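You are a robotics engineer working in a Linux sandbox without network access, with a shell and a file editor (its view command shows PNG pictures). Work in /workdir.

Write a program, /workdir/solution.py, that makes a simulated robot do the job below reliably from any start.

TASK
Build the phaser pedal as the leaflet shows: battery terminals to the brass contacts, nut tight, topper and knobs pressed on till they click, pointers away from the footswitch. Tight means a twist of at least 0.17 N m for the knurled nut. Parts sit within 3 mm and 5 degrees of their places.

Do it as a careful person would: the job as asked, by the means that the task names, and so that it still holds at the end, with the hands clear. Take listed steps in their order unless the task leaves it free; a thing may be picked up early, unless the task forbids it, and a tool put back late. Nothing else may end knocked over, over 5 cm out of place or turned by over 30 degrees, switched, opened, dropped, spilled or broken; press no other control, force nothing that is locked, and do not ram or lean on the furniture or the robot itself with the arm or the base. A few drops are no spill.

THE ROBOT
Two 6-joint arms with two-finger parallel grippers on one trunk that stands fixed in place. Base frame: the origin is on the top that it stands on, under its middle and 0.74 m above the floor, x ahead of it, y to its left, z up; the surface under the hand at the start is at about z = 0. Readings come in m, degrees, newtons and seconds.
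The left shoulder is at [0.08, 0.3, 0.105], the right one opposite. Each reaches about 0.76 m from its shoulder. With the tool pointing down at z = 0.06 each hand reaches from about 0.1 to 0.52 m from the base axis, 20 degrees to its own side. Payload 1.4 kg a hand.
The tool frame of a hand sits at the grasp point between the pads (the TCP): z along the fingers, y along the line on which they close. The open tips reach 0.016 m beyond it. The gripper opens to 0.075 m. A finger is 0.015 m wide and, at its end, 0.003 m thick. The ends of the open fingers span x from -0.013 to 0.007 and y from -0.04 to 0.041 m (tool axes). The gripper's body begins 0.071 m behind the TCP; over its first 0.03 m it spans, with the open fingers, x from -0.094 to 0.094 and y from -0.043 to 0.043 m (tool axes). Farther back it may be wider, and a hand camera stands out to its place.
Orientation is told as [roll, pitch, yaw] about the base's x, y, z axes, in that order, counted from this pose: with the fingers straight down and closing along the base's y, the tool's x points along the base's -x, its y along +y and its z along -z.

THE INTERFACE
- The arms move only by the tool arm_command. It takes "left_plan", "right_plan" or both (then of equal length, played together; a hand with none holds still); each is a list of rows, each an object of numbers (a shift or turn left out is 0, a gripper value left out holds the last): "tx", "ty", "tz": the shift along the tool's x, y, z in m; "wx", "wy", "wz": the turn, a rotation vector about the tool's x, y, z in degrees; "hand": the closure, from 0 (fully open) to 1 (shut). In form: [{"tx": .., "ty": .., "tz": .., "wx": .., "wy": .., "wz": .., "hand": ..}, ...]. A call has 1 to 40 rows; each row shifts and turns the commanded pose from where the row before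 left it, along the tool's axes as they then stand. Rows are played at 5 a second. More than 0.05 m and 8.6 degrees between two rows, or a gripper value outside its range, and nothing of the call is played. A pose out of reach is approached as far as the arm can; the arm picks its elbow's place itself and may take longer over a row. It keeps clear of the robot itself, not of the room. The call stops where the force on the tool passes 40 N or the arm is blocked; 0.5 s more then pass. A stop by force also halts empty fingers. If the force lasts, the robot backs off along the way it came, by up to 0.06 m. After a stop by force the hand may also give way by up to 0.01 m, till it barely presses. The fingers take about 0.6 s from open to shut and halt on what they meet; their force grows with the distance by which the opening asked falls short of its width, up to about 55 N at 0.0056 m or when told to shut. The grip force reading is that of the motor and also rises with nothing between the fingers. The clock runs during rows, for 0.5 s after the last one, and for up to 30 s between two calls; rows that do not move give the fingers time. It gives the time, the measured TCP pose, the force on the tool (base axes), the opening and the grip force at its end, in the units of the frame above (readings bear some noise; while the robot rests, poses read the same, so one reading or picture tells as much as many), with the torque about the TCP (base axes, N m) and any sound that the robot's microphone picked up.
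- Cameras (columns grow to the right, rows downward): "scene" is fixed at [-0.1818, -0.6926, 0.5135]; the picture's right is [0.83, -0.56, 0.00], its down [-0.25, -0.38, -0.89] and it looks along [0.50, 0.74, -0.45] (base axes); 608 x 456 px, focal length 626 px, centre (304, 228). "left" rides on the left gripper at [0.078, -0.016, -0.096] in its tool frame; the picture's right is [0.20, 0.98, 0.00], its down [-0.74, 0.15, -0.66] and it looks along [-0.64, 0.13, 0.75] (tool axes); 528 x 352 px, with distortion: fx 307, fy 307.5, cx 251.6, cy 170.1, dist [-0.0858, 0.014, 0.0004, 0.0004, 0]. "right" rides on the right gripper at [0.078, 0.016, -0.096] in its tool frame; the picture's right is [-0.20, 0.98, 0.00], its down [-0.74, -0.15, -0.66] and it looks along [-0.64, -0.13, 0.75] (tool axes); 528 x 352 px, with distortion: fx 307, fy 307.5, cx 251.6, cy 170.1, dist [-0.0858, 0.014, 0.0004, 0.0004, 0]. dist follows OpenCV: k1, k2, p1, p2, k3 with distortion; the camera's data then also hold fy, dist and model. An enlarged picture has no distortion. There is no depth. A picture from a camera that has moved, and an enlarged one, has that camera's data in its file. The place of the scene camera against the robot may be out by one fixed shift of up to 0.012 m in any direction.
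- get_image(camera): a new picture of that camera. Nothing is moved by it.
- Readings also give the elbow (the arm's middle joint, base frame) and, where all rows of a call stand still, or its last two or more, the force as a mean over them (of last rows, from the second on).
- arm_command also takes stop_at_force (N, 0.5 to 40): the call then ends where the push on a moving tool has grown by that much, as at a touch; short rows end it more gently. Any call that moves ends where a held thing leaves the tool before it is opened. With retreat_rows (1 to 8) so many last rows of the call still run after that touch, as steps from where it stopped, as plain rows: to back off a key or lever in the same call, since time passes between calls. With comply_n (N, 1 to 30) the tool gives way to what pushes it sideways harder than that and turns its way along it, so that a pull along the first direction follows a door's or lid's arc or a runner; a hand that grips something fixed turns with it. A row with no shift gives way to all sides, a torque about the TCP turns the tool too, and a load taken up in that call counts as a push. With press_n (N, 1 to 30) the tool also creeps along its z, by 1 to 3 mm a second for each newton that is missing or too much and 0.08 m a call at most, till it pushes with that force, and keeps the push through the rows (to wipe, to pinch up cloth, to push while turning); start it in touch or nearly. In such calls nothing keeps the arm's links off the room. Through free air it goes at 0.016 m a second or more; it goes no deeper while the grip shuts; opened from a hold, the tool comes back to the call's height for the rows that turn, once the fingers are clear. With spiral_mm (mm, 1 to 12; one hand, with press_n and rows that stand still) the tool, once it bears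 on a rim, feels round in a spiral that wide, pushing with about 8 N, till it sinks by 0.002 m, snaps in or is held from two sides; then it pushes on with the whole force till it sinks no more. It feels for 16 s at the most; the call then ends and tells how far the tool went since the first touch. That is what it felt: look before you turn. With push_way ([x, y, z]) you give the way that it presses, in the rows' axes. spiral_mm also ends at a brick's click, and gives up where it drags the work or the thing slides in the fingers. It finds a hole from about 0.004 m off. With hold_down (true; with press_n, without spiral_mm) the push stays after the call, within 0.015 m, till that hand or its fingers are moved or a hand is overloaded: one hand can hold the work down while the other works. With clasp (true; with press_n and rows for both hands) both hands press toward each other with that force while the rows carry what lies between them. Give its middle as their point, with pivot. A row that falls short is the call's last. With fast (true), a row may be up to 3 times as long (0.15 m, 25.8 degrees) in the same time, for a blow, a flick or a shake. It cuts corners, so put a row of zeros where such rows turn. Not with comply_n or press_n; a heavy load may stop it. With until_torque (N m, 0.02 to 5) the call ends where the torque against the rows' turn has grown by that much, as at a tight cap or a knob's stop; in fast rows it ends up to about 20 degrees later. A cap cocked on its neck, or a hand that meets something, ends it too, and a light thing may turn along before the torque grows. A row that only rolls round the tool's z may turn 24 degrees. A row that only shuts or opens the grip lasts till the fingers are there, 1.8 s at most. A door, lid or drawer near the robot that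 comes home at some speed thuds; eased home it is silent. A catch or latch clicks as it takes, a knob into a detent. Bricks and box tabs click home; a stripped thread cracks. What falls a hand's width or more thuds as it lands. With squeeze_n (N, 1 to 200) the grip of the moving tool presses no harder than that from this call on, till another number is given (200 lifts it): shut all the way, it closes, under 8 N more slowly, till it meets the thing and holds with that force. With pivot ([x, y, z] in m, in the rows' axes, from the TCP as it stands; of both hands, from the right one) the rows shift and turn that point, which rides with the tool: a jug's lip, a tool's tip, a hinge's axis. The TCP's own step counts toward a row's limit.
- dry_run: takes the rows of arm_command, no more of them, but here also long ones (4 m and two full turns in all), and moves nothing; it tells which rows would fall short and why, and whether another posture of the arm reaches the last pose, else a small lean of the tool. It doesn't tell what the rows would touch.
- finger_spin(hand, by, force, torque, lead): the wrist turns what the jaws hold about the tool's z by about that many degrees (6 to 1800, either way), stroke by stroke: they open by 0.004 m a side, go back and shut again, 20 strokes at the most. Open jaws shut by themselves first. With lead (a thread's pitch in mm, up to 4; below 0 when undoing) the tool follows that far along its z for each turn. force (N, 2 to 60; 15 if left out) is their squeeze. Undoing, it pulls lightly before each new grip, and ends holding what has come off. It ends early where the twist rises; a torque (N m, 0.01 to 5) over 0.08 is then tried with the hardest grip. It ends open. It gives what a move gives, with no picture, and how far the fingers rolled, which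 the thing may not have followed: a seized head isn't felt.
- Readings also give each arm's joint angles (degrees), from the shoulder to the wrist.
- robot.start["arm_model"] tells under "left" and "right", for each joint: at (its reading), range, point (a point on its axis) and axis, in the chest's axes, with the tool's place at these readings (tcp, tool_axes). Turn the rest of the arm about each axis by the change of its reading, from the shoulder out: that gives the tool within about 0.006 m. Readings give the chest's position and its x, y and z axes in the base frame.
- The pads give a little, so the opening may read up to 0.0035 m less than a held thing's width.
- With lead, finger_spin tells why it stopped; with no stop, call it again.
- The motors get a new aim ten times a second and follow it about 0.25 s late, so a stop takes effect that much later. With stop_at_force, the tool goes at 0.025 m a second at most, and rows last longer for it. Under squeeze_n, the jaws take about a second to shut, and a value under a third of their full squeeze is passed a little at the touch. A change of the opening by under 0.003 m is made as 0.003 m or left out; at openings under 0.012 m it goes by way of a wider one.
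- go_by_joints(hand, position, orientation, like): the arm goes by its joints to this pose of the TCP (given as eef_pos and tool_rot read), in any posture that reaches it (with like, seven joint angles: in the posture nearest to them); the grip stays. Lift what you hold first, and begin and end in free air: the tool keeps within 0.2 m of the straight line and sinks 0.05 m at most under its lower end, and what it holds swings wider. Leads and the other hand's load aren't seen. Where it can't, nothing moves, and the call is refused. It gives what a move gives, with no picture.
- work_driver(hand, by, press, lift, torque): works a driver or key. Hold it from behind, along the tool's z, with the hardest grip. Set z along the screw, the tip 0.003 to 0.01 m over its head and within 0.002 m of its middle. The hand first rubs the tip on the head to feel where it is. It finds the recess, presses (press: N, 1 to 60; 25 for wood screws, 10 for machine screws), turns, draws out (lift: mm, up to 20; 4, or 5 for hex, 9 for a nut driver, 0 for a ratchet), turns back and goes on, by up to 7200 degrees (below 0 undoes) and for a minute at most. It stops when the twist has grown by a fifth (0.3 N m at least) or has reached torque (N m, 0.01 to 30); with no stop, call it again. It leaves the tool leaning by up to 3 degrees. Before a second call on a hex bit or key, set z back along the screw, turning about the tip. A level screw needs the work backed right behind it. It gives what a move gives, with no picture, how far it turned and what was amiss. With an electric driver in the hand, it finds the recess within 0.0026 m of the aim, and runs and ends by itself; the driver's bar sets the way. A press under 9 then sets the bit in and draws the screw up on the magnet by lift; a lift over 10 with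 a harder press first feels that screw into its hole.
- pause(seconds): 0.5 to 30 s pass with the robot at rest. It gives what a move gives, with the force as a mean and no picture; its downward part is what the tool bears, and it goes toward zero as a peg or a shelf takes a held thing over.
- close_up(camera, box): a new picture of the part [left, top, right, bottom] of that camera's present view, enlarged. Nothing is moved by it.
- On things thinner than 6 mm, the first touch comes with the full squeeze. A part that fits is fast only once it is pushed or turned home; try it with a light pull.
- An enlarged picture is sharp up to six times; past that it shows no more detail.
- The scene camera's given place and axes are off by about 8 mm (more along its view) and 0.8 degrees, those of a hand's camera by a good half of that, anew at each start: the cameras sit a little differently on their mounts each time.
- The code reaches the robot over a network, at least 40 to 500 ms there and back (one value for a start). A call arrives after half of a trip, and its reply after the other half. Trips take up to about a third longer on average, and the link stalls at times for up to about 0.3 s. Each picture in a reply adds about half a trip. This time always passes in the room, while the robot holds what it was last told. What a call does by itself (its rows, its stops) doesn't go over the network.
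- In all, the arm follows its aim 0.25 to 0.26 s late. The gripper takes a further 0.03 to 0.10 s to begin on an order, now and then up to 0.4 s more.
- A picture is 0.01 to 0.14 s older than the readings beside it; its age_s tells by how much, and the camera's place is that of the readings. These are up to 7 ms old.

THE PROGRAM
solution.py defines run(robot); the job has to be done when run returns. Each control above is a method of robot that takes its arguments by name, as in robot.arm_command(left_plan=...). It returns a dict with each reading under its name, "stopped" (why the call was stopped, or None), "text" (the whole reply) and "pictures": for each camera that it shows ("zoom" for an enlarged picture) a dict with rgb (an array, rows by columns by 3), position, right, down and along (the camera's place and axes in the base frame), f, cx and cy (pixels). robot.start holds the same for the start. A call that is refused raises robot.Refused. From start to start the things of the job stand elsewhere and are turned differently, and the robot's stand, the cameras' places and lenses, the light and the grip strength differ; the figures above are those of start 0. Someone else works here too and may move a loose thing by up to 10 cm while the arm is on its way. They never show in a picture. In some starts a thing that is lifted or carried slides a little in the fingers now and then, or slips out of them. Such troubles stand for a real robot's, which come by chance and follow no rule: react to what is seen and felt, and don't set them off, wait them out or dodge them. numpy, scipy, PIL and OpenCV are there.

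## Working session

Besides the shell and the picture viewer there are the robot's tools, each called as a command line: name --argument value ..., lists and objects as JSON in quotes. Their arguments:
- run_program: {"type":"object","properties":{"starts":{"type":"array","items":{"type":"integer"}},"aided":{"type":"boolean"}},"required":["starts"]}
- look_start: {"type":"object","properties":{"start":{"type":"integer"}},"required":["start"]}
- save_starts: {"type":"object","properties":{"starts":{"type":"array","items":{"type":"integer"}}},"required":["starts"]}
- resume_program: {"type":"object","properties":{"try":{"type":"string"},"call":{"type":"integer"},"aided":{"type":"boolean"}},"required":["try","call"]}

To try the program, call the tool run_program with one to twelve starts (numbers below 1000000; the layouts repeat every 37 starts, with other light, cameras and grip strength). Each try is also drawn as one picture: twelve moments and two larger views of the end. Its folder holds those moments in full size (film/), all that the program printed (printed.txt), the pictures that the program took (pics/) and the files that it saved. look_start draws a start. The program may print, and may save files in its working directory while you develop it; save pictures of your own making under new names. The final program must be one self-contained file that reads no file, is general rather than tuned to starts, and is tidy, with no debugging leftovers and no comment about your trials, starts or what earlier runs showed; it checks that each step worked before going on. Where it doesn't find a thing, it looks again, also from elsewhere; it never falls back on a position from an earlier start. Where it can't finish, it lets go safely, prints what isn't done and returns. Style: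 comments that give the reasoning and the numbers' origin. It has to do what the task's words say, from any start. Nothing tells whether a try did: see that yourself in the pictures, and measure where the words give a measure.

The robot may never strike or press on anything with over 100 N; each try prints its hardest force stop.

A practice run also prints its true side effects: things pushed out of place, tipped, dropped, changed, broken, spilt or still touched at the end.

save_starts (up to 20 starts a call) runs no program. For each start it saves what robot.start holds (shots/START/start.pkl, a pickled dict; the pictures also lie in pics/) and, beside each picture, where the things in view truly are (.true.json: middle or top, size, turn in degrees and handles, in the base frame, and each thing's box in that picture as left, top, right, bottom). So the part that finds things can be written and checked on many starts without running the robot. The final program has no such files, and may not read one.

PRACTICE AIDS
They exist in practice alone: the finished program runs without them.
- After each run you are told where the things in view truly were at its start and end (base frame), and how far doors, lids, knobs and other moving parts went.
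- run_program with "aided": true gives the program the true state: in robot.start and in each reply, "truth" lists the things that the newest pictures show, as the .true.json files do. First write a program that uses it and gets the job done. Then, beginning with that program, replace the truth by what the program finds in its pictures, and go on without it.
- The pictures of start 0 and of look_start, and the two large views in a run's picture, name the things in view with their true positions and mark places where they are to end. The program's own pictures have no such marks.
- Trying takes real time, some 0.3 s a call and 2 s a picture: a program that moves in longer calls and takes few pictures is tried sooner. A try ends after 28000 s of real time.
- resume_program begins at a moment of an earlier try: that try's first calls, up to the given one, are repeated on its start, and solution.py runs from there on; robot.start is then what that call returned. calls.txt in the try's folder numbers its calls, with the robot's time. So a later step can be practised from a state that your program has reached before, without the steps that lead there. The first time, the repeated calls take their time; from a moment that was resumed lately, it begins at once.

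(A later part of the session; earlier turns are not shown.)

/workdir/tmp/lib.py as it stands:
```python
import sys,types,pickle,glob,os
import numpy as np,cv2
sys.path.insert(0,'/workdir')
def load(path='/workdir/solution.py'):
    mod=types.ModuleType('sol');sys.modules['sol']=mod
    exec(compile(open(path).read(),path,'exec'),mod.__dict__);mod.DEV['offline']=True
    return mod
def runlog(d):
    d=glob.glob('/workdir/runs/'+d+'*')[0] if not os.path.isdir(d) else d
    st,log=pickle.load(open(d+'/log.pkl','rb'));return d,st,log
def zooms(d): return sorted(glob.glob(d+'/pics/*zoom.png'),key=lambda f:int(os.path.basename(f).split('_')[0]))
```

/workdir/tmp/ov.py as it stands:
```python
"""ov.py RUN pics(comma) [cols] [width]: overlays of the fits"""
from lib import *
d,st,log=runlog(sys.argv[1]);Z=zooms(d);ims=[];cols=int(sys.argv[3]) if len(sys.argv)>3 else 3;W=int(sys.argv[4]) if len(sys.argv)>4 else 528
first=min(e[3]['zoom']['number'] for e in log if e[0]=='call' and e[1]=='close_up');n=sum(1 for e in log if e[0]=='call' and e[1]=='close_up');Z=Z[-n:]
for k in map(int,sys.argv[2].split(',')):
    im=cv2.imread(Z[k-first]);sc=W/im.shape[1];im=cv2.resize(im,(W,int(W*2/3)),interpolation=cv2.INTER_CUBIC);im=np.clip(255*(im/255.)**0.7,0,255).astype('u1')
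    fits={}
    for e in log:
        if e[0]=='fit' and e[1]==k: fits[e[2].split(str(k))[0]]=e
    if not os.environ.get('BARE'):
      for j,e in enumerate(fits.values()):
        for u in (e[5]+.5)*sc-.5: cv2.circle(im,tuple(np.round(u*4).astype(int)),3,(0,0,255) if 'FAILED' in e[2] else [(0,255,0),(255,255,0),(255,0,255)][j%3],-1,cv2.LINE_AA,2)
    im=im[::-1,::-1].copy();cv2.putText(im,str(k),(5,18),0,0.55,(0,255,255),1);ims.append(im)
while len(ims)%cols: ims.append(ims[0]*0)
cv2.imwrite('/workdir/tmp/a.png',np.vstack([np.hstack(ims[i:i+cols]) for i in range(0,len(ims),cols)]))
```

```bash
cd /workdir; grep -v " see \|rival\|fingers\|arm_command" runs/038_start161/trace.txt | cut -c1-250 | sed -n 12,62p
```

```text
 22  28.3   standby 430 -20 12 35 [  43.58 -175.72  231.82]
 24  33.5    dry every row is in reach
 24  33.5   grip first jack -90 0 14
 27  37.6   pick first jack: miss [  1.11  -0.24 -75.44] F 0.8
 29  40.2   TROUBLE the first jack is no longer where it was
 29  40.2 CHECKPOINT trouble first jack at call 29
 35  49.8    dry every row is in reach
 36  49.8    dry every row is in reach
 37  49.8    dry every row is in reach
 40  51.9    found first jack l25 0.54/0.80 at [200.15 252.31   7.06] 8.1
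 40  51.9   standby 430 -20 12 35 [  44.19 -173.98  231.76]
 42  56.9    dry left hand would fall short: row 1, 2, 3, 4 (row 1: the arm would meet the robot's body; short by 0.029 m and 27.0 degrees; another posture of the arm reaches the last pose)
 43  56.9    dry left hand would fall short: row 1, 2, 3, 4 (row 1: the arm would meet the robot's body; short by 0.029 m and 27.0 degrees; another posture of the arm reaches the last pose)
 44  56.9    dry left hand would fall short: row 1, 2, 3, 4, 5 (row 1: the arm would meet the robot's body; short by 0.017 m and 16.0 degrees; another posture of the arm reaches the last pose)
 45  56.9    dry left hand would fall short: row 1, 2, 3, 4, 5 (row 1: the arm would meet the robot's body; short by 0.017 m and 16.0 degrees; another posture of the arm reaches the last pose)
 46  56.9    dry left hand would fall short: row 1, 2, 3, 4, 5 (row 1: the arm would meet the robot's body; short by 0.017 m and 16.0 degrees; another posture of the arm reaches the last pose)
 47  56.9    dry left hand would fall short: row 1, 2, 3, 4 (row 1: the arm would meet the robot's body; short by 0.029 m and 27.0 degrees; another posture of the arm reaches the last pose)
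 48  56.9    dry left hand would fall short: row 1, 2, 3, 4, 5 (row 1: the arm would meet the robot's body; short by 0.017 m and 16.0 degrees; another posture of the arm reaches the last pose)
 49  56.9    dry left hand would fall short: row 1, 2, 3, 4, 5 (row 1: the arm would meet the robot's body; short by 0.017 m and 18.0 degrees; another posture of the arm reaches the last pose)
 50  56.9    dry left hand would fall short: row 1, 2, 3, 4, 5 (row 1: the arm would meet the robot's body; short by 0.017 m and 16.0 degrees; another posture of the arm reaches the last pose)
 51  56.9    dry left hand would fall short: row 1, 2, 3, 4 (row 1: the arm would meet the robot's body; short by 0.029 m and 27.0 degrees; another posture of the arm reaches the last pose)
 52  56.9    dry left hand would fall short: row 1, 2, 3, 4, 5 (row 1: the arm would meet the robot's body; short by 0.017 m and 18.0 degrees; another posture of the arm reaches the last pose)
 53  56.9    dry left hand would fall short: row 1, 2, 3, 4, 5 (row 1: the arm would meet the robot's body; short by 0.017 m and 18.0 degrees; another posture of the arm reaches the last pose)
 54  56.9    dry left hand would fall short: row 1, 2, 3, 4, 5 (row 1: the arm would meet the robot's body; short by 0.017 m and 16.0 degrees; another posture of the arm reaches the last pose)
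 55  56.9    dry left hand would fall short: row 1, 2, 3, 4, 5 (row 1: the arm would meet the robot's body; short by 0.017 m and 16.0 degrees; another posture of the arm reaches the last pose)
 56  56.9    dry left hand would fall short: row 1, 2, 3, 4, 5 (row 1: the arm would meet the robot's body; short by 0.017 m and 18.0 degrees; another posture of the arm reaches the last pose)
 57  56.9    dry left hand would fall short: row 1, 2, 3, 4, 5, 6 (row 1: the arm would meet the robot's body; short by 0.011 m and 13.0 degrees; another posture of the arm reaches the last pose)
 58  56.9    dry left hand would fall short: row 1, 2, 3, 4, 5 (row 1: the arm would meet the robot's body; short by 0.017 m and 18.0 degrees; another posture of the arm reaches the last pose)
 59  56.9    dry left hand would fall short: row 1, 2, 3, 4, 5 (row 1: the arm would meet the robot's body; short by 0.017 m and 16.0 degrees; another posture of the arm reaches the last pose)
 60  56.9    dry left hand would fall short: row 1, 2, 3, 4, 5, 6 (row 1: the arm would meet the robot's body; short by 0.011 m and 13.0 degrees; another posture of the arm reaches the last pose)
 61  56.9    dry left hand would fall short: row 1, 2, 3, 4, 5, 6 (row 1: the arm would meet the robot's body; short by 0.012 m and 14.0 degrees; another posture of the arm reaches the last pose)
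 62  56.9    dry left hand would fall short: row 1, 2, 3, 4, 5 (row 1: the arm would meet the robot's body; short by 0.017 m and 18.0 degrees; another posture of the arm reaches the last pose)
 63  56.9    dry left hand would fall short: row 1, 2, 3, 4, 5 (row 1: the arm would meet the robot's body; short by 0.017 m and 18.0 degrees; another posture of the arm reaches the last pose)
 64  56.9    dry left hand would fall short: row 1, 2, 3, 4, 5, 6 (row 1: the arm would meet the robot's body; short by 0.012 m and 14.0 degrees; another posture of the arm reaches the last pose)
 65  56.9    dry left hand would fall short: row 1, 2, 3, 4, 5, 6 (row 1: the arm would meet the robot's body; short by 0.011 m and 13.0 degrees; another posture of the arm reaches the last pose)
 66  56.9    dry left hand would fall short: row 1, 2, 3, 4, 5 (row 1: the arm would meet the robot's body; short by 0.017 m and 18.0 degrees; another posture of the arm reaches the last pose)
 67  56.9    dry left hand would fall short: row 1, 2, 3, 4, 5, 6 (row 1: the arm would meet the robot's body; short by 0.012 m and 14.0 degrees; another posture of the arm reaches the last pose)
 68  56.9    dry left hand would fall short: row 1, 2, 3, 4, 5, 6 (row 1: the arm would meet the robot's body; short by 0.011 m and 13.0 degrees; another posture of the arm reaches the last pose)
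 69  56.9    dry left hand would fall short: row 1, 2, 3, 4, 5, 6 (row 1: the arm would meet the robot's body; short by 0.012 m and 14.0 degrees; another posture of the arm reaches the last pose)
 72  65.9    dry every row is in reach
 73  65.9    dry left hand would fall short: row 2 (row 2: the arm would meet the robot's body; short by 0.019 m and 2.0 degrees; no clear posture reaches the last pose from here; it does with the tool turned by [3.0, 15.0, -1.0] degrees about the ba
 74  65.9    dry every row is in reach
 74  65.9   shift first jack by left w26.7 leans 0 0 landing 0
 77  68.0   pick first jack: miss [ -0.3   -0.42 -74.56] F 1.5
 79  70.6   pick first jack: miss [  1.58  -0.15 -20.64] F 0.6
 81  72.2   pick first jack: miss [ 1.91 -1.14  0.18] F 0.5
 83  73.8   pick first jack: miss [ 0.34 -0.63  0.64] F 0.5
 84  75.3   gripped first jack: opening 25.9
 85  75.3   held first jack: [-0.76  0.12 -0.56  0.01 -0.19 -0.24]
 86  75.3    dry every row is in reach
 86  75.3   set down first jack at [176.23 267.45   4.93] t0 y10 lean 0
```

```bash
cd /workdir; for s in 155 157; do grep -n "TROUBLE\|caught\|held \|lowered\|grip \|set down\|shift\| done" runs/038_start$s/trace.txt | cut -c1-130 | awk '/done second/{p=1} /done circuit/{p=0} p'; echo; done
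```

```text
137: 89 108.2  done second jack [ 0.37 -0.25  0.18 -0.35 -0.17 -0.13]
138: 89 108.2 CHECKPOINT done second jack at call 89
141: 90 108.2   grip battery -90 0 14
161:105 124.2   held battery: [-0.21  0.72 -1.   -1.14 -0.17  0.09]
178:115 137.2   lowered battery to 0.0: [-0.44 -0.21  0.87 -0.27  0.01  0.07] F 1.6
193:123 144.1  done battery [-0.54 -2.    0.36 -0.98 -0.98  0.4 ]
194:123 144.1 CHECKPOINT done battery at call 123
197:124 144.1   grip circuit board 0 0 14
210:133 155.9   held circuit board: [-0.12  0.13 -1.65 -0.03 -0.19 -0.05]
236:149 172.8   lowered circuit board to 0.0: [-0.22 -0.53  5.34 -0.57 -0.05  0.1 ] F 3.6
242:151 172.8  circuit board caught at [-0.11 -0.23  5.85 -0.5  -0.11  0.13]
263:164 185.4   lowered circuit board to 0.0: [ 0.31 -0.38  5.66 -0.04 -0.11  0.19] F 3.4
269:166 185.4  circuit board caught at [ 0.03 -0.56  5.84  0.06 -0.1   0.06]
285:176 196.1   lowered circuit board to 0.0: [-0.49 -0.4   5.32 -0.32  0.05  0.07] F 3.6
291:178 196.1  circuit board caught at [-0.13 -0.09  5.88 -0.28 -0.06 -0.01]
307:188 206.8   lowered circuit board to 0.0: [ 0.39 -0.24  5.27 -0.53 -0.09 -0.07] F 4.3
313:190 206.8  circuit board caught at [ 0.05 -0.16  5.82 -0.48 -0.13 -0.03]
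344:209 224.2   lowered circuit board to 0.0: [-0.21  0.11  5.5  -0.3  -0.    0.12] F 2.2
350:211 224.2  circuit board caught at [-0.09  0.09  5.85 -0.28 -0.08  0.01]
366:221 234.7   lowered circuit board to 0.0: [-0.25 -1.52  5.02 -0.53 -0.12 -0.06] F 3.7
372:223 234.7  circuit board caught at [ 0.54 -0.97  5.46 -0.45 -0.2   0.1 ]
374:225 237.2   set down circuit board at [231.31 150.78  12.24] t0 y-5 lean 0
376:232 249.4   TROUBLE the circuit board will not go into its seat
388:245 270.5   grip circuit board 0 0 14
401:254 279.6   held circuit board: [-0.42 -0.01 -1.8   0.04 -0.05 -0.63]
431:273 298.1   lowered circuit board to 0.0: [ 0.19  0.13 -0.84  0.14 -0.16  0.09] F 1.9

152:101 119.5  done second jack [ 0.63  0.54  0.25  0.59 -0.89 -0.08]
153:101 119.5 CHECKPOINT done second jack at call 101
156:102 119.5   grip battery -90 0 14
175:115 133.3   held battery: [-0.9   0.18 -0.13  0.08 -0.11  0.55]
176:116 137.8       arm_command  F[ 0.2 -0.1 -0.1] M[0.02 0.02 0.02] w0.0 stopped in row 13 (left hand): the held thing left the t
177:116 137.8   TROUBLE the battery slipped out of the fingers
189:126 155.7   grip battery -90 15 10
211:139 168.6   held battery: [ 0.62 -0.59  0.42  0.17 -0.39 -1.34]
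247:158 186.8   lowered battery to 0.0: [ 2.76 -2.01  6.22 -0.1  -0.7  -0.14] F 5.4
253:160 186.8  battery caught at [ 3.63 -1.54  6.39 -0.54 -1.18  0.07]
269:170 196.8   lowered battery to 0.0: [ 2.39 -3.75  6.26 -1.03 -0.76 -0.22] F 3.1
275:172 196.8  battery caught at [ 2.94 -3.35  6.33 -0.92 -0.96 -0.04]
296:185 208.9   lowered battery to 0.0: [ 1.5  -4.56  5.58 -1.02 -0.4  -0.11] F 4.7
302:187 208.9  battery caught at [ 2.1  -4.14  5.87 -0.72 -0.63 -0.12]
308:191 215.1   lowered battery to 0.0: [ 1.95 -4.02  5.78 -0.93 -0.5   0.02] F 2.4
314:193 215.1  battery caught at [ 2.27 -3.79  6.17 -1.   -0.78 -0.07]
336:206 227.0   lowered battery to 0.0: [ 1.69 -4.09  6.17 -0.83 -0.51 -0.08] F 3.3
342:208 227.0  battery caught at [ 2.28 -3.27  6.18 -0.57 -0.6  -0.04]
368:224 241.2   lowered battery to 0.0: [ 1.69 -4.33  6.07 -0.93 -0.55 -0.05] F 3.0
374:226 241.2  battery caught at [ 2.01 -4.42  5.68 -0.89 -0.72 -0.14]
376:228 243.7   set down battery at [363.32 205.43   5.64] t0 y9 lean 15
378:235 256.8   TROUBLE the battery will not go into its seat
389:247 275.1   grip battery -90 0 14
406:258 286.4   held battery: [ 0.19  0.01 -1.3   0.13 -0.06  0.02]
438:277 305.5   lowered battery to 0.0: [ 0.17 -0.4   0.71 -0.11 -0.06  0.07] F 0.8
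452:285 311.9  done battery [-0.11 -0.28  0.07 -0.42 -1.29  0.22]
453:285 311.9 CHECKPOINT done battery at call 285
456:286 311.9   grip circuit board 0 0 14
470:297 326.0   held circuit board: [-0.45  0.05 -0.5   0.06  0.08 -0.24]
486:307 337.9   lowered circuit board to 0.0: [ 0.35 -0.27 -0.36  0.15 -0.04 -0.04] F 1.8
```

```bash
cd /workdir; sed -n 22,48p runs/038_start161/trace.txt | cut -c1-150 | grep -v "dry left"; grep -v " see \|rival\|fingers\|arm_command" runs/038_start161/trace.txt | cut -c1-130 | sed -n '63,140p' | awk '/dry left/{k=$0;sub(/.*short: /,"",k); if(n++<2)print;next}{n=0;print}'
```

```text
 21  28.3      rival first jack 0.71 s7 -> 0.75 s3 len 230 d[-5.74  6.33 -0.38  0.06 -0.11 -2.31]
 21  28.3    see first jack r16 0.35/0.71 s7 len 230 d[-5.97  1.37  1.68  0.13 -0.01 -0.09]
 21  28.3      rival circuit board 0.67 s4 -> 0.67 s5 len 414 d[-0.48 -3.05  1.58  0.24  0.07 -0.12]
 21  28.3    see circuit board r16 0.40/0.67 s4 len 416 d[-0.27 -1.5   0.63  0.25  0.12 -0.04]
 21  28.3    see black knob r16 0.44/0.81 s1 len 158 d[ 0.62  0.24 -1.3   0.01  0.03  0.2 ]
 21  28.3    see red knob r16 0.44/0.82 s1 len 101 d[ 0.71 -0.02 -1.09  0.08  0.02  0.31]
 21  28.3    see cream knob r16 0.48/0.75 s3 len 113 d[-0.05 -0.02 -0.4   0.11 -0.    1.13]
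 22  28.3    found shell r17 0.60/0.85 at [ 237.64 -139.04    5.17] 0.3
 22  28.3   standby 430 -20 12 35 [  43.58 -175.72  231.82]
 24  33.5    dry every row is in reach
 24  33.5   grip first jack -90 0 14
 26  37.6    fingers left 0.76 s43 [-0.78 -4.68  3.5   0.38  0.52  0.6 ]
 26  37.6      rival base 0.68 s17 -> 0.67 s13 len 846 d[-0.85  5.78 -0.09 -0.57  0.79 -1.47]
 26  37.6    see base l18 0.38/0.68 s17 len 821 d[ 0.22  1.89 -2.1  -0.41  0.29  0.12]
 26  37.6    see first jack l18 0.46/0.76 s10 len 144 d[ 0.83 -1.03  1.97  0.25 -0.31 -0.09]
 26  37.6      rival second jack 0.73 s4 -> 0.74 s2 len 152 d[ 0.06  0.32  1.25  0.03 -0.02 -1.99]
 26  37.6    see second jack l18 0.49/0.73 s4 len 152 d[-0.06  0.36  1.38  0.07 -0.05 -0.23]
 26  37.6    see battery l18 0.52/0.79 s2 len 262 d[-0.11  0.29 -0.12 -0.06  0.02 -0.07]
 26  37.6    see circuit board l18 0.41/0.75 s4 len 604 d[ 0.1  -0.08 -0.63 -0.03 -0.11  0.03]
 27  37.6    see first jack l19 0.52/0.81 s10 len 145 d[-0.28  0.3   0.89 -0.19  0.39 -0.18]
 27  37.6   pick first jack: miss [  1.11  -0.24 -75.44] F 0.8
 29  40.2      rival first jack 0.17 s5 -> 0.18 s1 len 144 d[ 1.72 -2.72  0.23 -0.    0.01  1.05]
 29  40.2    see first jack l20 0.04/0.17 s5 len 143 d[ 1.32 -0.07  0.63  0.   -0.01  0.05] FAILED
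 29  40.2   TROUBLE the first jack is no longer where it was
 29  40.2 CHECKPOINT trouble first jack at call 29
 35  49.8    dry every row is in reach
 36  49.8    dry every row is in reach
 96  88.9    dry every row is in reach
 97  88.9    dry every row is in reach
 98  88.9    dry every row is in reach
101  91.0    found fallen first jack l34 0.50/0.81 at [176.47 268.2    7.3 ] t0 y10.2
101  91.0   standby 430 -20 12 35 [  44.44 -173.34  231.69]
105 101.4    dry every row is in reach
106 101.4    dry every row is in reach
107 101.4    dry left hand would fall short: row 2 (row 2: the arm would meet the robot's body; short by 0.019 m and 2.0 degrees; 
108 101.4    dry every row is in reach
108 101.4   shift first jack by left w26.7 leans 0 0 landing 0
111 104.4   pick first jack: miss [  2.37  -1.91 -73.77] F 2.2
113 107.0   pick first jack: miss [  2.67   1.35 -23.68] F 1.7
115 108.8   pick first jack: miss [ 0.41  1.27 -0.85] F 1.5
116 110.8   gripped first jack: opening 25.9
117 110.8   held first jack: [-1.03  0.06  0.14  0.32 -0.2  -0.32]
118 110.8    dry left hand would fall short: row 1 (row 1: the arm would meet the robot's body; short by 0.002 m and 9.0 degrees; 
119 110.8    dry every row is in reach
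119 110.8   set down first jack at [176.24 271.75   6.08] t0 y0 lean 0
129 124.7    dry every row is in reach
130 124.7    dry every row is in reach
131 124.7    dry every row is in reach
134 126.9    found fallen first jack l42 0.53/0.83 at [177.04 272.28   7.5 ] t0 y0.8
134 126.9   standby 430 -20 12 35 [  44.54 -173.05  231.65]
138 137.9    dry every row is in reach
139 137.9    dry every row is in reach
140 137.9    dry left hand would fall short: row 2 (row 2: the arm would meet the robot's body; short by 0.019 m and 2.0 degrees; 
141 137.9    dry every row is in reach
141 137.9   shift first jack by left w26.7 leans 0 0 landing 0
144 140.5   pick first jack: miss [  0.28   0.89 -75.74] F 3.1
146 143.2   pick first jack: miss [  1.13  -0.74 -23.01] F 1.1
148 144.8   pick first jack: miss [ 1.59  0.   -0.3 ] F 0.3
150 146.3   pick first jack: miss [0.45 0.43 0.36] F -0.3
151 148.3   gripped first jack: opening 25.9
152 148.3   held first jack: [-0.6   0.11 -0.15  0.23 -0.16  0.19]
153 148.3    dry left hand would fall short: row 1 (row 1: the arm would meet the robot's body; short by 0.003 m and 10.0 degrees;
154 148.3    dry every row is in reach
154 148.3   set down first jack at [176.27 271.76   6.06] t0 y-0 lean 0
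164 162.3    dry every row is in reach
165 162.3    dry every row is in reach
166 162.3    dry every row is in reach
169 164.5    found fallen first jack l51 0.54/0.81 at [177.4  272.79   7.36] t0 y-0.2
169 164.5   standby 430 -20 12 35 [  44.64 -172.76  231.6 ]
173 175.1    dry every row is in reach
174 175.1    dry every row is in reach
175 175.1    dry left hand would fall short: row 2 (row 2: the arm would meet the robot's body; short by 0.018 m and 2.0 degrees; 
176 175.1    dry every row is in reach
176 175.1   shift first jack by left w26.7 leans 0 0 landing 0
179 177.3   pick first jack: miss [ -0.94   0.3  -75.88] F 2.0
181 180.1   pick first jack: miss [  1.79   0.28 -21.73] F 0.7
183 181.9   pick first jack: miss [0.77 1.14 0.65] F 1.2
184 183.9   gripped first jack: opening 26.0
185 183.9   held first jack: [-1.15 -0.11 -0.58  0.72 -0.41 -0.19]
186 183.9    dry left hand would fall short: row 1 (row 1: the arm would meet the robot's body; short by 0.002 m and 10.0 degrees;
187 183.9    dry every row is in reach
187 183.9   set down first jack at [176.29 271.68   6.17] t1 y0 lean 0
197 197.7    dry every row is in reach
198 197.7    dry every row is in reach
199 197.7    dry every row is in reach
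202 199.8    found fallen first jack l59 0.54/0.82 at [176.6  272.16   7.71] t1 y0.8
202 199.8   standby 430 -20 12 35 [  44.76 -172.5   231.53]
206 210.6    dry every row is in reach
207 210.6    dry every row is in reach
208 210.6    dry left hand would fall short: row 2 (row 2: the arm would meet the robot's body; short by 0.019 m and 2.0 degrees; 
209 210.6    dry every row is in reach
209 210.6   shift first jack by left w26.7 leans 1 0 landing 0
212 213.4   pick first jack: miss [  0.16  -0.01 -73.87] F 2.2
214 216.0   pick first jack: miss [  1.79  -0.31 -20.47] F 1.3
216 217.6   pick first jack: miss [1.26 0.52 1.68] F 1.1
218 219.2   pick first jack: miss [1.02 0.45 0.94] F -0.4
219 221.2   gripped first jack: opening 25.9
220 221.2   held first jack: [-0.04 -0.01 -0.48  0.49  0.19 -0.03]
221 221.2    dry left hand would fall short: row 1 (row 1: the arm would meet the robot's body; short by 0.002 m and 9.0 degrees; 
222 221.2    dry every row is in reach
222 221.2   set down first jack at [176.2  271.72   6.1 ] t1 y0 lean 0
232 235.1    dry every row is in reach
233 235.1    dry every row is in reach
234 235.1    dry every row is in reach
237 237.3    found fallen first jack l68 0.57/0.82 at [175.53 272.54   7.61] t1 y0.5
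```

```bash
cd /workdir; sed -n '210,270p' runs/038_start155/trace.txt | cut -c1-140 | grep -v rival; sed -n '376,390p;420,432p' runs/038_start155/trace.txt | cut -c1-140| grep -v rival
```

```text
133 155.9   held circuit board: [-0.12  0.13 -1.65 -0.03 -0.19 -0.05]
135 159.7    see base l76 0.22/0.74 s4 len 240 d[-1.59 -0.45  0.8  -0.32  0.23 -0.07]
135 159.7    see circuit board l76 0.52/0.79 s2 len 795 d[ 0.07  0.09 -0.14  0.03  0.08 -0.01]
136 159.7    see base r77 0.37/0.75 s7 len 474 d[ 0.22  0.29 -0.36 -0.03  0.13  0.01]
136 159.7    see circuit board r77 0.42/0.69 s5 len 590 d[ 0.58 -0.33 -0.03  0.22  0.38  0.02]
136 159.7   watch circuit board: miss [ 1.37  1.02 61.42  0.46 -0.07  0.31] doubt [0.19 0.14 0.14 0.11 0.11 0.11]
138 162.3    see base l78 0.24/0.74 s3 len 178 d[-0.25 -0.82  0.1  -0.04 -0.04  0.1 ]
138 162.3    see circuit board l78 0.53/0.79 s2 len 796 d[-0.04 -0.07  0.1  -0.01 -0.03 -0.02]
139 162.3    see base r79 0.32/0.76 s3 len 308 d[ 0.29  0.19  0.03  0.01 -0.07 -0.03]
139 162.3    see circuit board r79 0.44/0.77 s14 len 632 d[ 0.05  0.03 -1.01  0.21  0.02  0.1 ]
139 162.3   watch circuit board: miss [ 0.15  0.04 16.91  0.7   0.01 -0.06] doubt [0.14 0.1  0.12 0.1  0.1  0.09]
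141 164.6    see base l80 0.27/0.73 s11 len 220 d[-0.8  -0.45 -0.41  0.07  0.09  0.29]
141 164.6    see circuit board l80 0.52/0.79 s2 len 795 d[-0.06 -0.05  0.13 -0.03 -0.03 -0.01]
142 164.6    see base r81 0.30/0.75 s3 len 273 d[ 0.07  0.09  0.04  0.   -0.08 -0.05]
142 164.6    see circuit board r81 0.40/0.76 s24 len 625 d[-0.19 -0.07 -0.9   0.24 -0.09  0.08]
142 164.6   watch circuit board: miss [ 0.96  0.16 11.41  0.1  -0.18 -0.19] doubt [0.09 0.08 0.1  0.1  0.1  0.09]
144 166.9    see base l82 0.24/0.76 s10 len 218 d[ 0.56  0.29 -0.75  0.04 -0.    0.2 ]
144 166.9    see circuit board l82 0.52/0.79 s4 len 794 d[-0.09 -0.09  0.22 -0.03 -0.02 -0.04]
145 166.9    see base r83 0.30/0.75 s2 len 265 d[ 0.08  0.   -0.05 -0.03 -0.06 -0.04]
145 166.9    see circuit board r83 0.45/0.77 s26 len 612 d[-0.44  0.22 -0.41  0.   -0.05  0.21]
145 166.9   watch circuit board: miss [-0.3   0.88  9.49 -0.14  0.02  0.14] doubt [0.08 0.07 0.1  0.09 0.09 0.08]
147 169.2    see base l84 0.25/0.71 s20 len 216 d[-0.9   0.04 -0.96  0.05  0.02  0.23]
147 169.2    see circuit board l84 0.52/0.80 s5 len 794 d[-0.09 -0.08  0.22 -0.01 -0.02 -0.01]
148 169.2    see base r85 0.31/0.76 s3 len 267 d[ 0.1  -0.02 -0.01 -0.04 -0.05 -0.07]
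148 169.2    see circuit board r85 0.46/0.77 s11 len 624 d[-0.13 -0.2  -0.33  0.23  0.06  0.1 ]
148 169.2   watch circuit board: miss [-0.14  0.13 11.92 -0.04  0.01  0.06] doubt [0.08 0.07 0.1  0.09 0.09 0.08]
149 172.8   lowered circuit board to 0.0: [-0.22 -0.53  5.34 -0.57 -0.05  0.1 ] F 3.6
150 172.8    see base l86 0.25/0.75 s8 len 203 d[ 0.09 -0.31 -1.   -0.01 -0.07  0.3 ]
150 172.8    see circuit board l86 0.52/0.79 s1 len 792 d[-0.15 -0.17  0.35 -0.15 -0.12 -0.1 ]
151 172.8    see base r87 0.30/0.76 s6 len 280 d[ 0.15  0.3  -0.08  0.01 -0.02 -0.37]
151 172.8    see circuit board r87 0.46/0.77 s14 len 620 d[-0.37 -0.02 -0.24  0.33  0.02  0.38]
151 172.8   watch circuit board: miss [-0.11 -0.23  5.85 -0.5  -0.11  0.13] doubt [0.1  0.09 0.11 0.12 0.11 0.12]
151 172.8  circuit board caught at [-0.11 -0.23  5.85 -0.5  -0.11  0.13]
153 175.2    see base l88 0.25/0.72 s5 len 208 d[-0.64  0.38 -0.05  0.14  0.12  0.11]
153 175.2    see circuit board l88 0.52/0.79 s4 len 795 d[-0.13 -0.09  0.27 -0.07 -0.02 -0.09]
154 175.2    see base r89 0.30/0.77 s3 len 294 d[ 0.03  0.09 -0.03 -0.03 -0.01 -0.14]
154 175.2    see circuit board r89 0.43/0.77 s20 len 634 d[-0.18 -0.13 -0.79  0.2   0.03  0.17]
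154 175.2   watch circuit board: miss [ 0.14 -0.79 15.32 -0.44 -0.13  0.04] doubt [0.1  0.08 0.11 0.1  0.1  0.1 ]
156 177.5    see base l90 0.26/0.73 s3 len 215 d[-0.04  0.08 -0.47  0.05  0.03  0.12]
156 177.5    see circuit board l90 0.52/0.79 s7 len 794 d[-0.12 -0.07  0.29 -0.   -0.   -0.07]
157 177.5    see base r91 0.31/0.76 s5 len 322 d[ 0.2   0.17 -0.04  0.01 -0.02 -0.15]
157 177.5    see circuit board r91 0.48/0.75 s12 len 629 d[-0.45 -0.26 -0.2   0.12 -0.06  0.14]
157 177.5   watch circuit board: miss [-0.15  0.21 20.51 -0.15 -0.04  0.04] doubt [0.1  0.08 0.11 0.09 0.1  0.09]
159 179.8    see base l92 0.27/0.76 s7 len 226 d[-0.32 -0.08 -0.89  0.05 -0.02  0.1 ]
159 179.8    see circuit board l92 0.51/0.80 s9 len 793 d[-0.14 -0.13  0.32 -0.02 -0.02 -0.07]
160 179.8    see base r93 0.30/0.76 s4 len 280 d[-0.04  0.02  0.02 -0.03 -0.02 -0.1 ]
160 179.8    see circuit board r93 0.51/0.77 s10 len 623 d[-0.5  -0.17 -0.03  0.11 -0.01  0.17]
160 179.8   watch circuit board: miss [-0.26  1.2  13.15  0.23 -0.01  0.06] doubt [0.09 0.07 0.1  0.09 0.09 0.08]
162 182.1    see base l94 0.25/0.74 s3 len 219 d[ 0.15 -0.22 -0.43 -0.    0.01  0.08]
162 182.1    see circuit board l94 0.51/0.79 s8 len 793 d[-0.12 -0.11  0.28 -0.01 -0.02 -0.05]
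163 182.1    see base r95 0.30/0.76 s3 len 270 d[ 0.01 -0.02  0.02 -0.05 -0.05 -0.07]
163 182.1    see circuit board r95 0.47/0.76 s8 len 623 d[-0.29 -0.13 -0.22  0.15 -0.02  0.11]
163 182.1   watch circuit board: miss [-0.08  0.45 11.39  0.19 -0.02  0.07] doubt [0.08 0.07 0.1  0.09 0.09 0.08]
164 185.4   lowered circuit board to 0.0: [ 0.31 -0.38  5.66 -0.04 -0.11  0.19] F 3.4
165 185.4    see base l96 0.25/0.77 s5 len 201 d[ 0.28  0.26 -0.65 -0.   -0.05  0.34]
165 185.4    see circuit board l96 0.52/0.79 s2 len 792 d[-0.15 -0.18  0.45 -0.12 -0.07 -0.2 ]
166 185.4    see base r97 0.30/0.76 s7 len 285 d[ 0.11  0.04 -0.13  0.01  0.01 -0.42]
166 185.4    see circuit board r97 0.47/0.78 s13 len 623 d[-0.32 -0.08 -0.36  0.3   0.07  0.31]
166 185.4   watch circuit board: miss [ 0.03 -0.56  5.84  0.06 -0.1   0.06] doubt [0.1  0.09 0.11 0.12 0.11 0.12]
166 185.4  circuit board caught at [ 0.03 -0.56  5.84  0.06 -0.1   0.06]
168 187.9    see base l98 0.21/0.60 s9 len 253 d[ 0.74  0.52 -0.04  0.14  0.06  0.2 ]
232 249.4   TROUBLE the circuit board will not go into its seat
232 249.4 CHECKPOINT trouble circuit board at call 232
235 249.4    found base r139 0.45/0.75 at [278.09 -56.3    1.53] 25.0
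238 257.4    dry every row is in reach
239 257.4    dry every row is in reach
240 257.4    dry every row is in reach
242 260.6    fingers left 0.79 s25 [-0.29 -0.75 -3.08  0.06  0.52 -0.4 ]
242 260.6    see base l140 0.40/0.77 s4 len 716 d[-0.45  0.94  1.01 -0.27  0.24  0.12]
242 260.6    see shell l140 0.32/0.85 s1 len 125 d[-0.67 -0.08 -0.02  0.02  0.09 -0.02]
243 260.6    found fallen circuit board l141 0.49/0.81 at [232.77 148.29  16.33] t0 y-5.3
243 260.6   standby 380 -28 12 0 [  88.28 -162.42  176.52]
245 270.5    dry every row is in reach
245 270.5   grip circuit board 0 0 14
247 273.1    fingers left 0.78 s14 [-0.37 -0.81 -2.99  0.05  0.52 -0.43]
247 273.1    see base l142 0.30/0.77 s4 len 550 d[ 0.74  0.98 -1.13  0.05  0.12  0.13]
266 290.3   watch circuit board: miss [ 0.03 -1.86 10.83 -0.2  -0.2   0.13] doubt [0.08 0.07 0.1  0.09 0.09 0.08]
268 292.6    see base l155 0.24/0.71 s7 len 234 d[-0.63  0.12 -0.    0.05 -0.07  0.15]
268 292.6    see circuit board l155 0.55/0.80 s4 len 748 d[-0.08 -0.07  0.22  0.03 -0.01 -0.01]
269 292.6    see base r156 0.31/0.75 s2 len 287 d[ 0.1  -0.06 -0.04  0.05 -0.01 -0.06]
269 292.6    see circuit board r156 0.45/0.77 s23 len 619 d[-0.54 -0.22 -0.59 -0.01 -0.13 -0.01]
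269 292.6   watch circuit board: miss [0.46 1.53 8.   0.42 0.02 0.1 ] doubt [0.08 0.07 0.1  0.09 0.09 0.08]
271 294.8    see base l157 0.26/0.72 s10 len 234 d[-0.61 -0.42 -0.69  0.03 -0.09  0.07]
271 294.8    see circuit board l157 0.54/0.80 s4 len 747 d[-0.09 -0.06  0.21  0.02 -0.02 -0.01]
272 294.8    see base r158 0.30/0.76 s1 len 286 d[-0.07  0.02  0.09  0.06  0.   -0.05]
272 294.8    see circuit board r158 0.47/0.76 s14 len 613 d[-0.71 -0.33  0.06  0.04 -0.18  0.08]
272 294.8   watch circuit board: miss [ 0.79  0.85  9.94  0.1   0.09 -0.39] doubt [0.08 0.07 0.1  0.09 0.09 0.08]
273 298.1   lowered circuit board to 0.0: [ 0.19  0.13 -0.84  0.14 -0.16  0.09] F 1.9
275 300.0    see base l159 0.28/0.76 s16 len 290 d[-0.19  0.44 -1.88 -0.11 -0.13  0.02]
```

```bash
cd /workdir/tmp; python3 ov.py 038_start155 86,87,96,97 2 760; cp a.png b.png;  grep -n "lowered battery" -A4 ../runs/038_start157/trace.txt | grep " see battery" | head -4
```

```text
249-159 186.8    see battery l89 0.56/0.77 s4 len 191 d[-0.05 -0.47 -0.39 -0.67 -0.44  0.27]
251-160 186.8    see battery r90 0.39/0.62 s7 len 79 d[ 0.01  0.07  0.27  0.38  0.1  -0.15]
271-171 196.8    see battery l97 0.57/0.78 s1 len 191 d[ 0.05 -0.29 -0.3  -0.09 -0.18  0.12]
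273-172 196.8    see battery r98 0.39/0.64 s7 len 85 d[-0.    0.1   0.35  0.42  0.05 -0.06]
```

View /workdir/tmp/b.png

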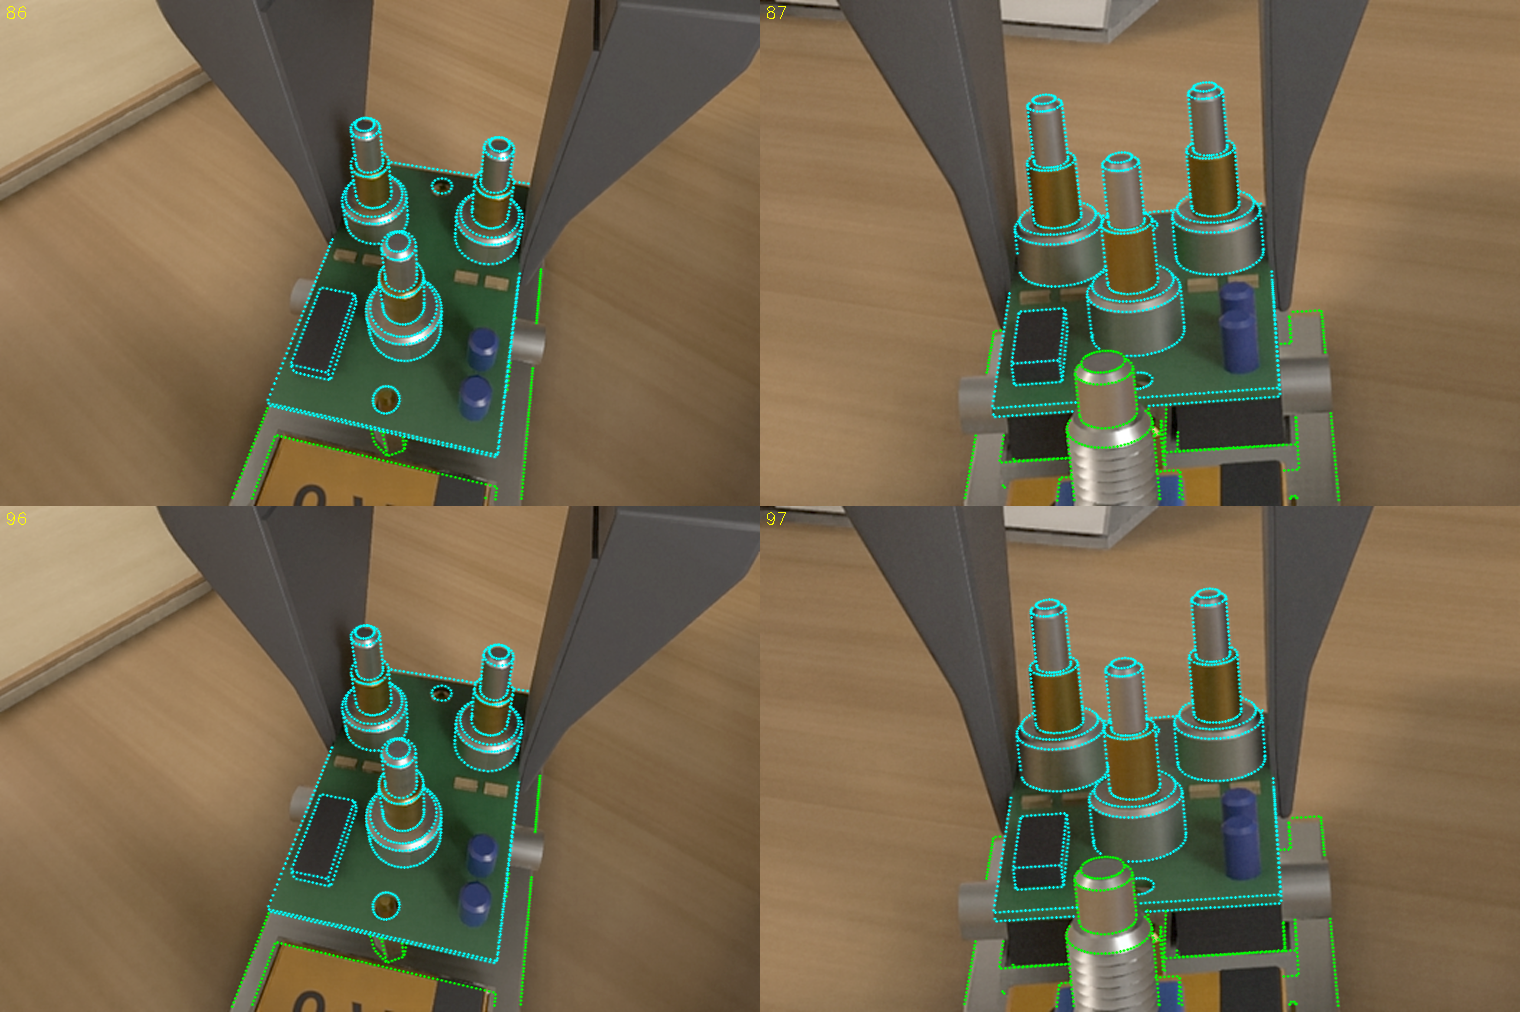

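```bash
cd /workdir; ls; wc -l src/*; cat build.py; cat tmp/ed.py
```

```text
ba0.py
build.py
fitgeo.py
lib0.py
models_p.py
mont.py
pics
runs
shots
solution.py
src
start0
tmp
   182 src/a_geom.py
   125 src/b_edges.py
   101 src/c_belief.py
   200 src/d_parts.py
   280 src/e_arm.py
   421 src/f_eyes.py
   615 src/g_job.py
    16 src/h_run.py
   105 src/z_dev.py
  2045 total
import re,sys,glob
"""build.py EXP  -> dev build;  build.py final -> the finished program"""
final=sys.argv[1]=='final'
files=sorted(glob.glob('/workdir/src/[a-y]_*.py'))+([] if final else ['/workdir/src/z_dev.py',sys.argv[1]])
out=''
for f in files:
    s=open(f).read()
    s=re.sub(r'^from [a-z]_\w+ import \*\n','',s,flags=re.M)
    if final: s=re.sub(r'^.*#DEV\n','',s,flags=re.M)
    out+=s.strip('\n')+'\n\n\n'
open(sys.argv[2] if len(sys.argv)>2 else '/workdir/solution.py','w').write(out.rstrip('\n')+'\n')
def sub(s,a,b,n=1):
    assert s.count(a)>=1,a
    return s.replace(a,b) if n==0 else s.replace(a,b,n)
def between(s,a,b,new):
    i=s.index(a);j=s.index(b,i);return s[:i]+new+s[j:]
class F:
    def __init__(s,n):
        import glob;s.p=glob.glob(f'/workdir/src/{n}_*.py')[0];s.s=open(s.p).read()
    def sub(s,a,b,n=1): s.s=sub(s.s,a,b,n);return s
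    def between(s,a,b,new): s.s=between(s.s,a,b,new);return s
    def save(s): open(s.p,'w').write(s.s)
```

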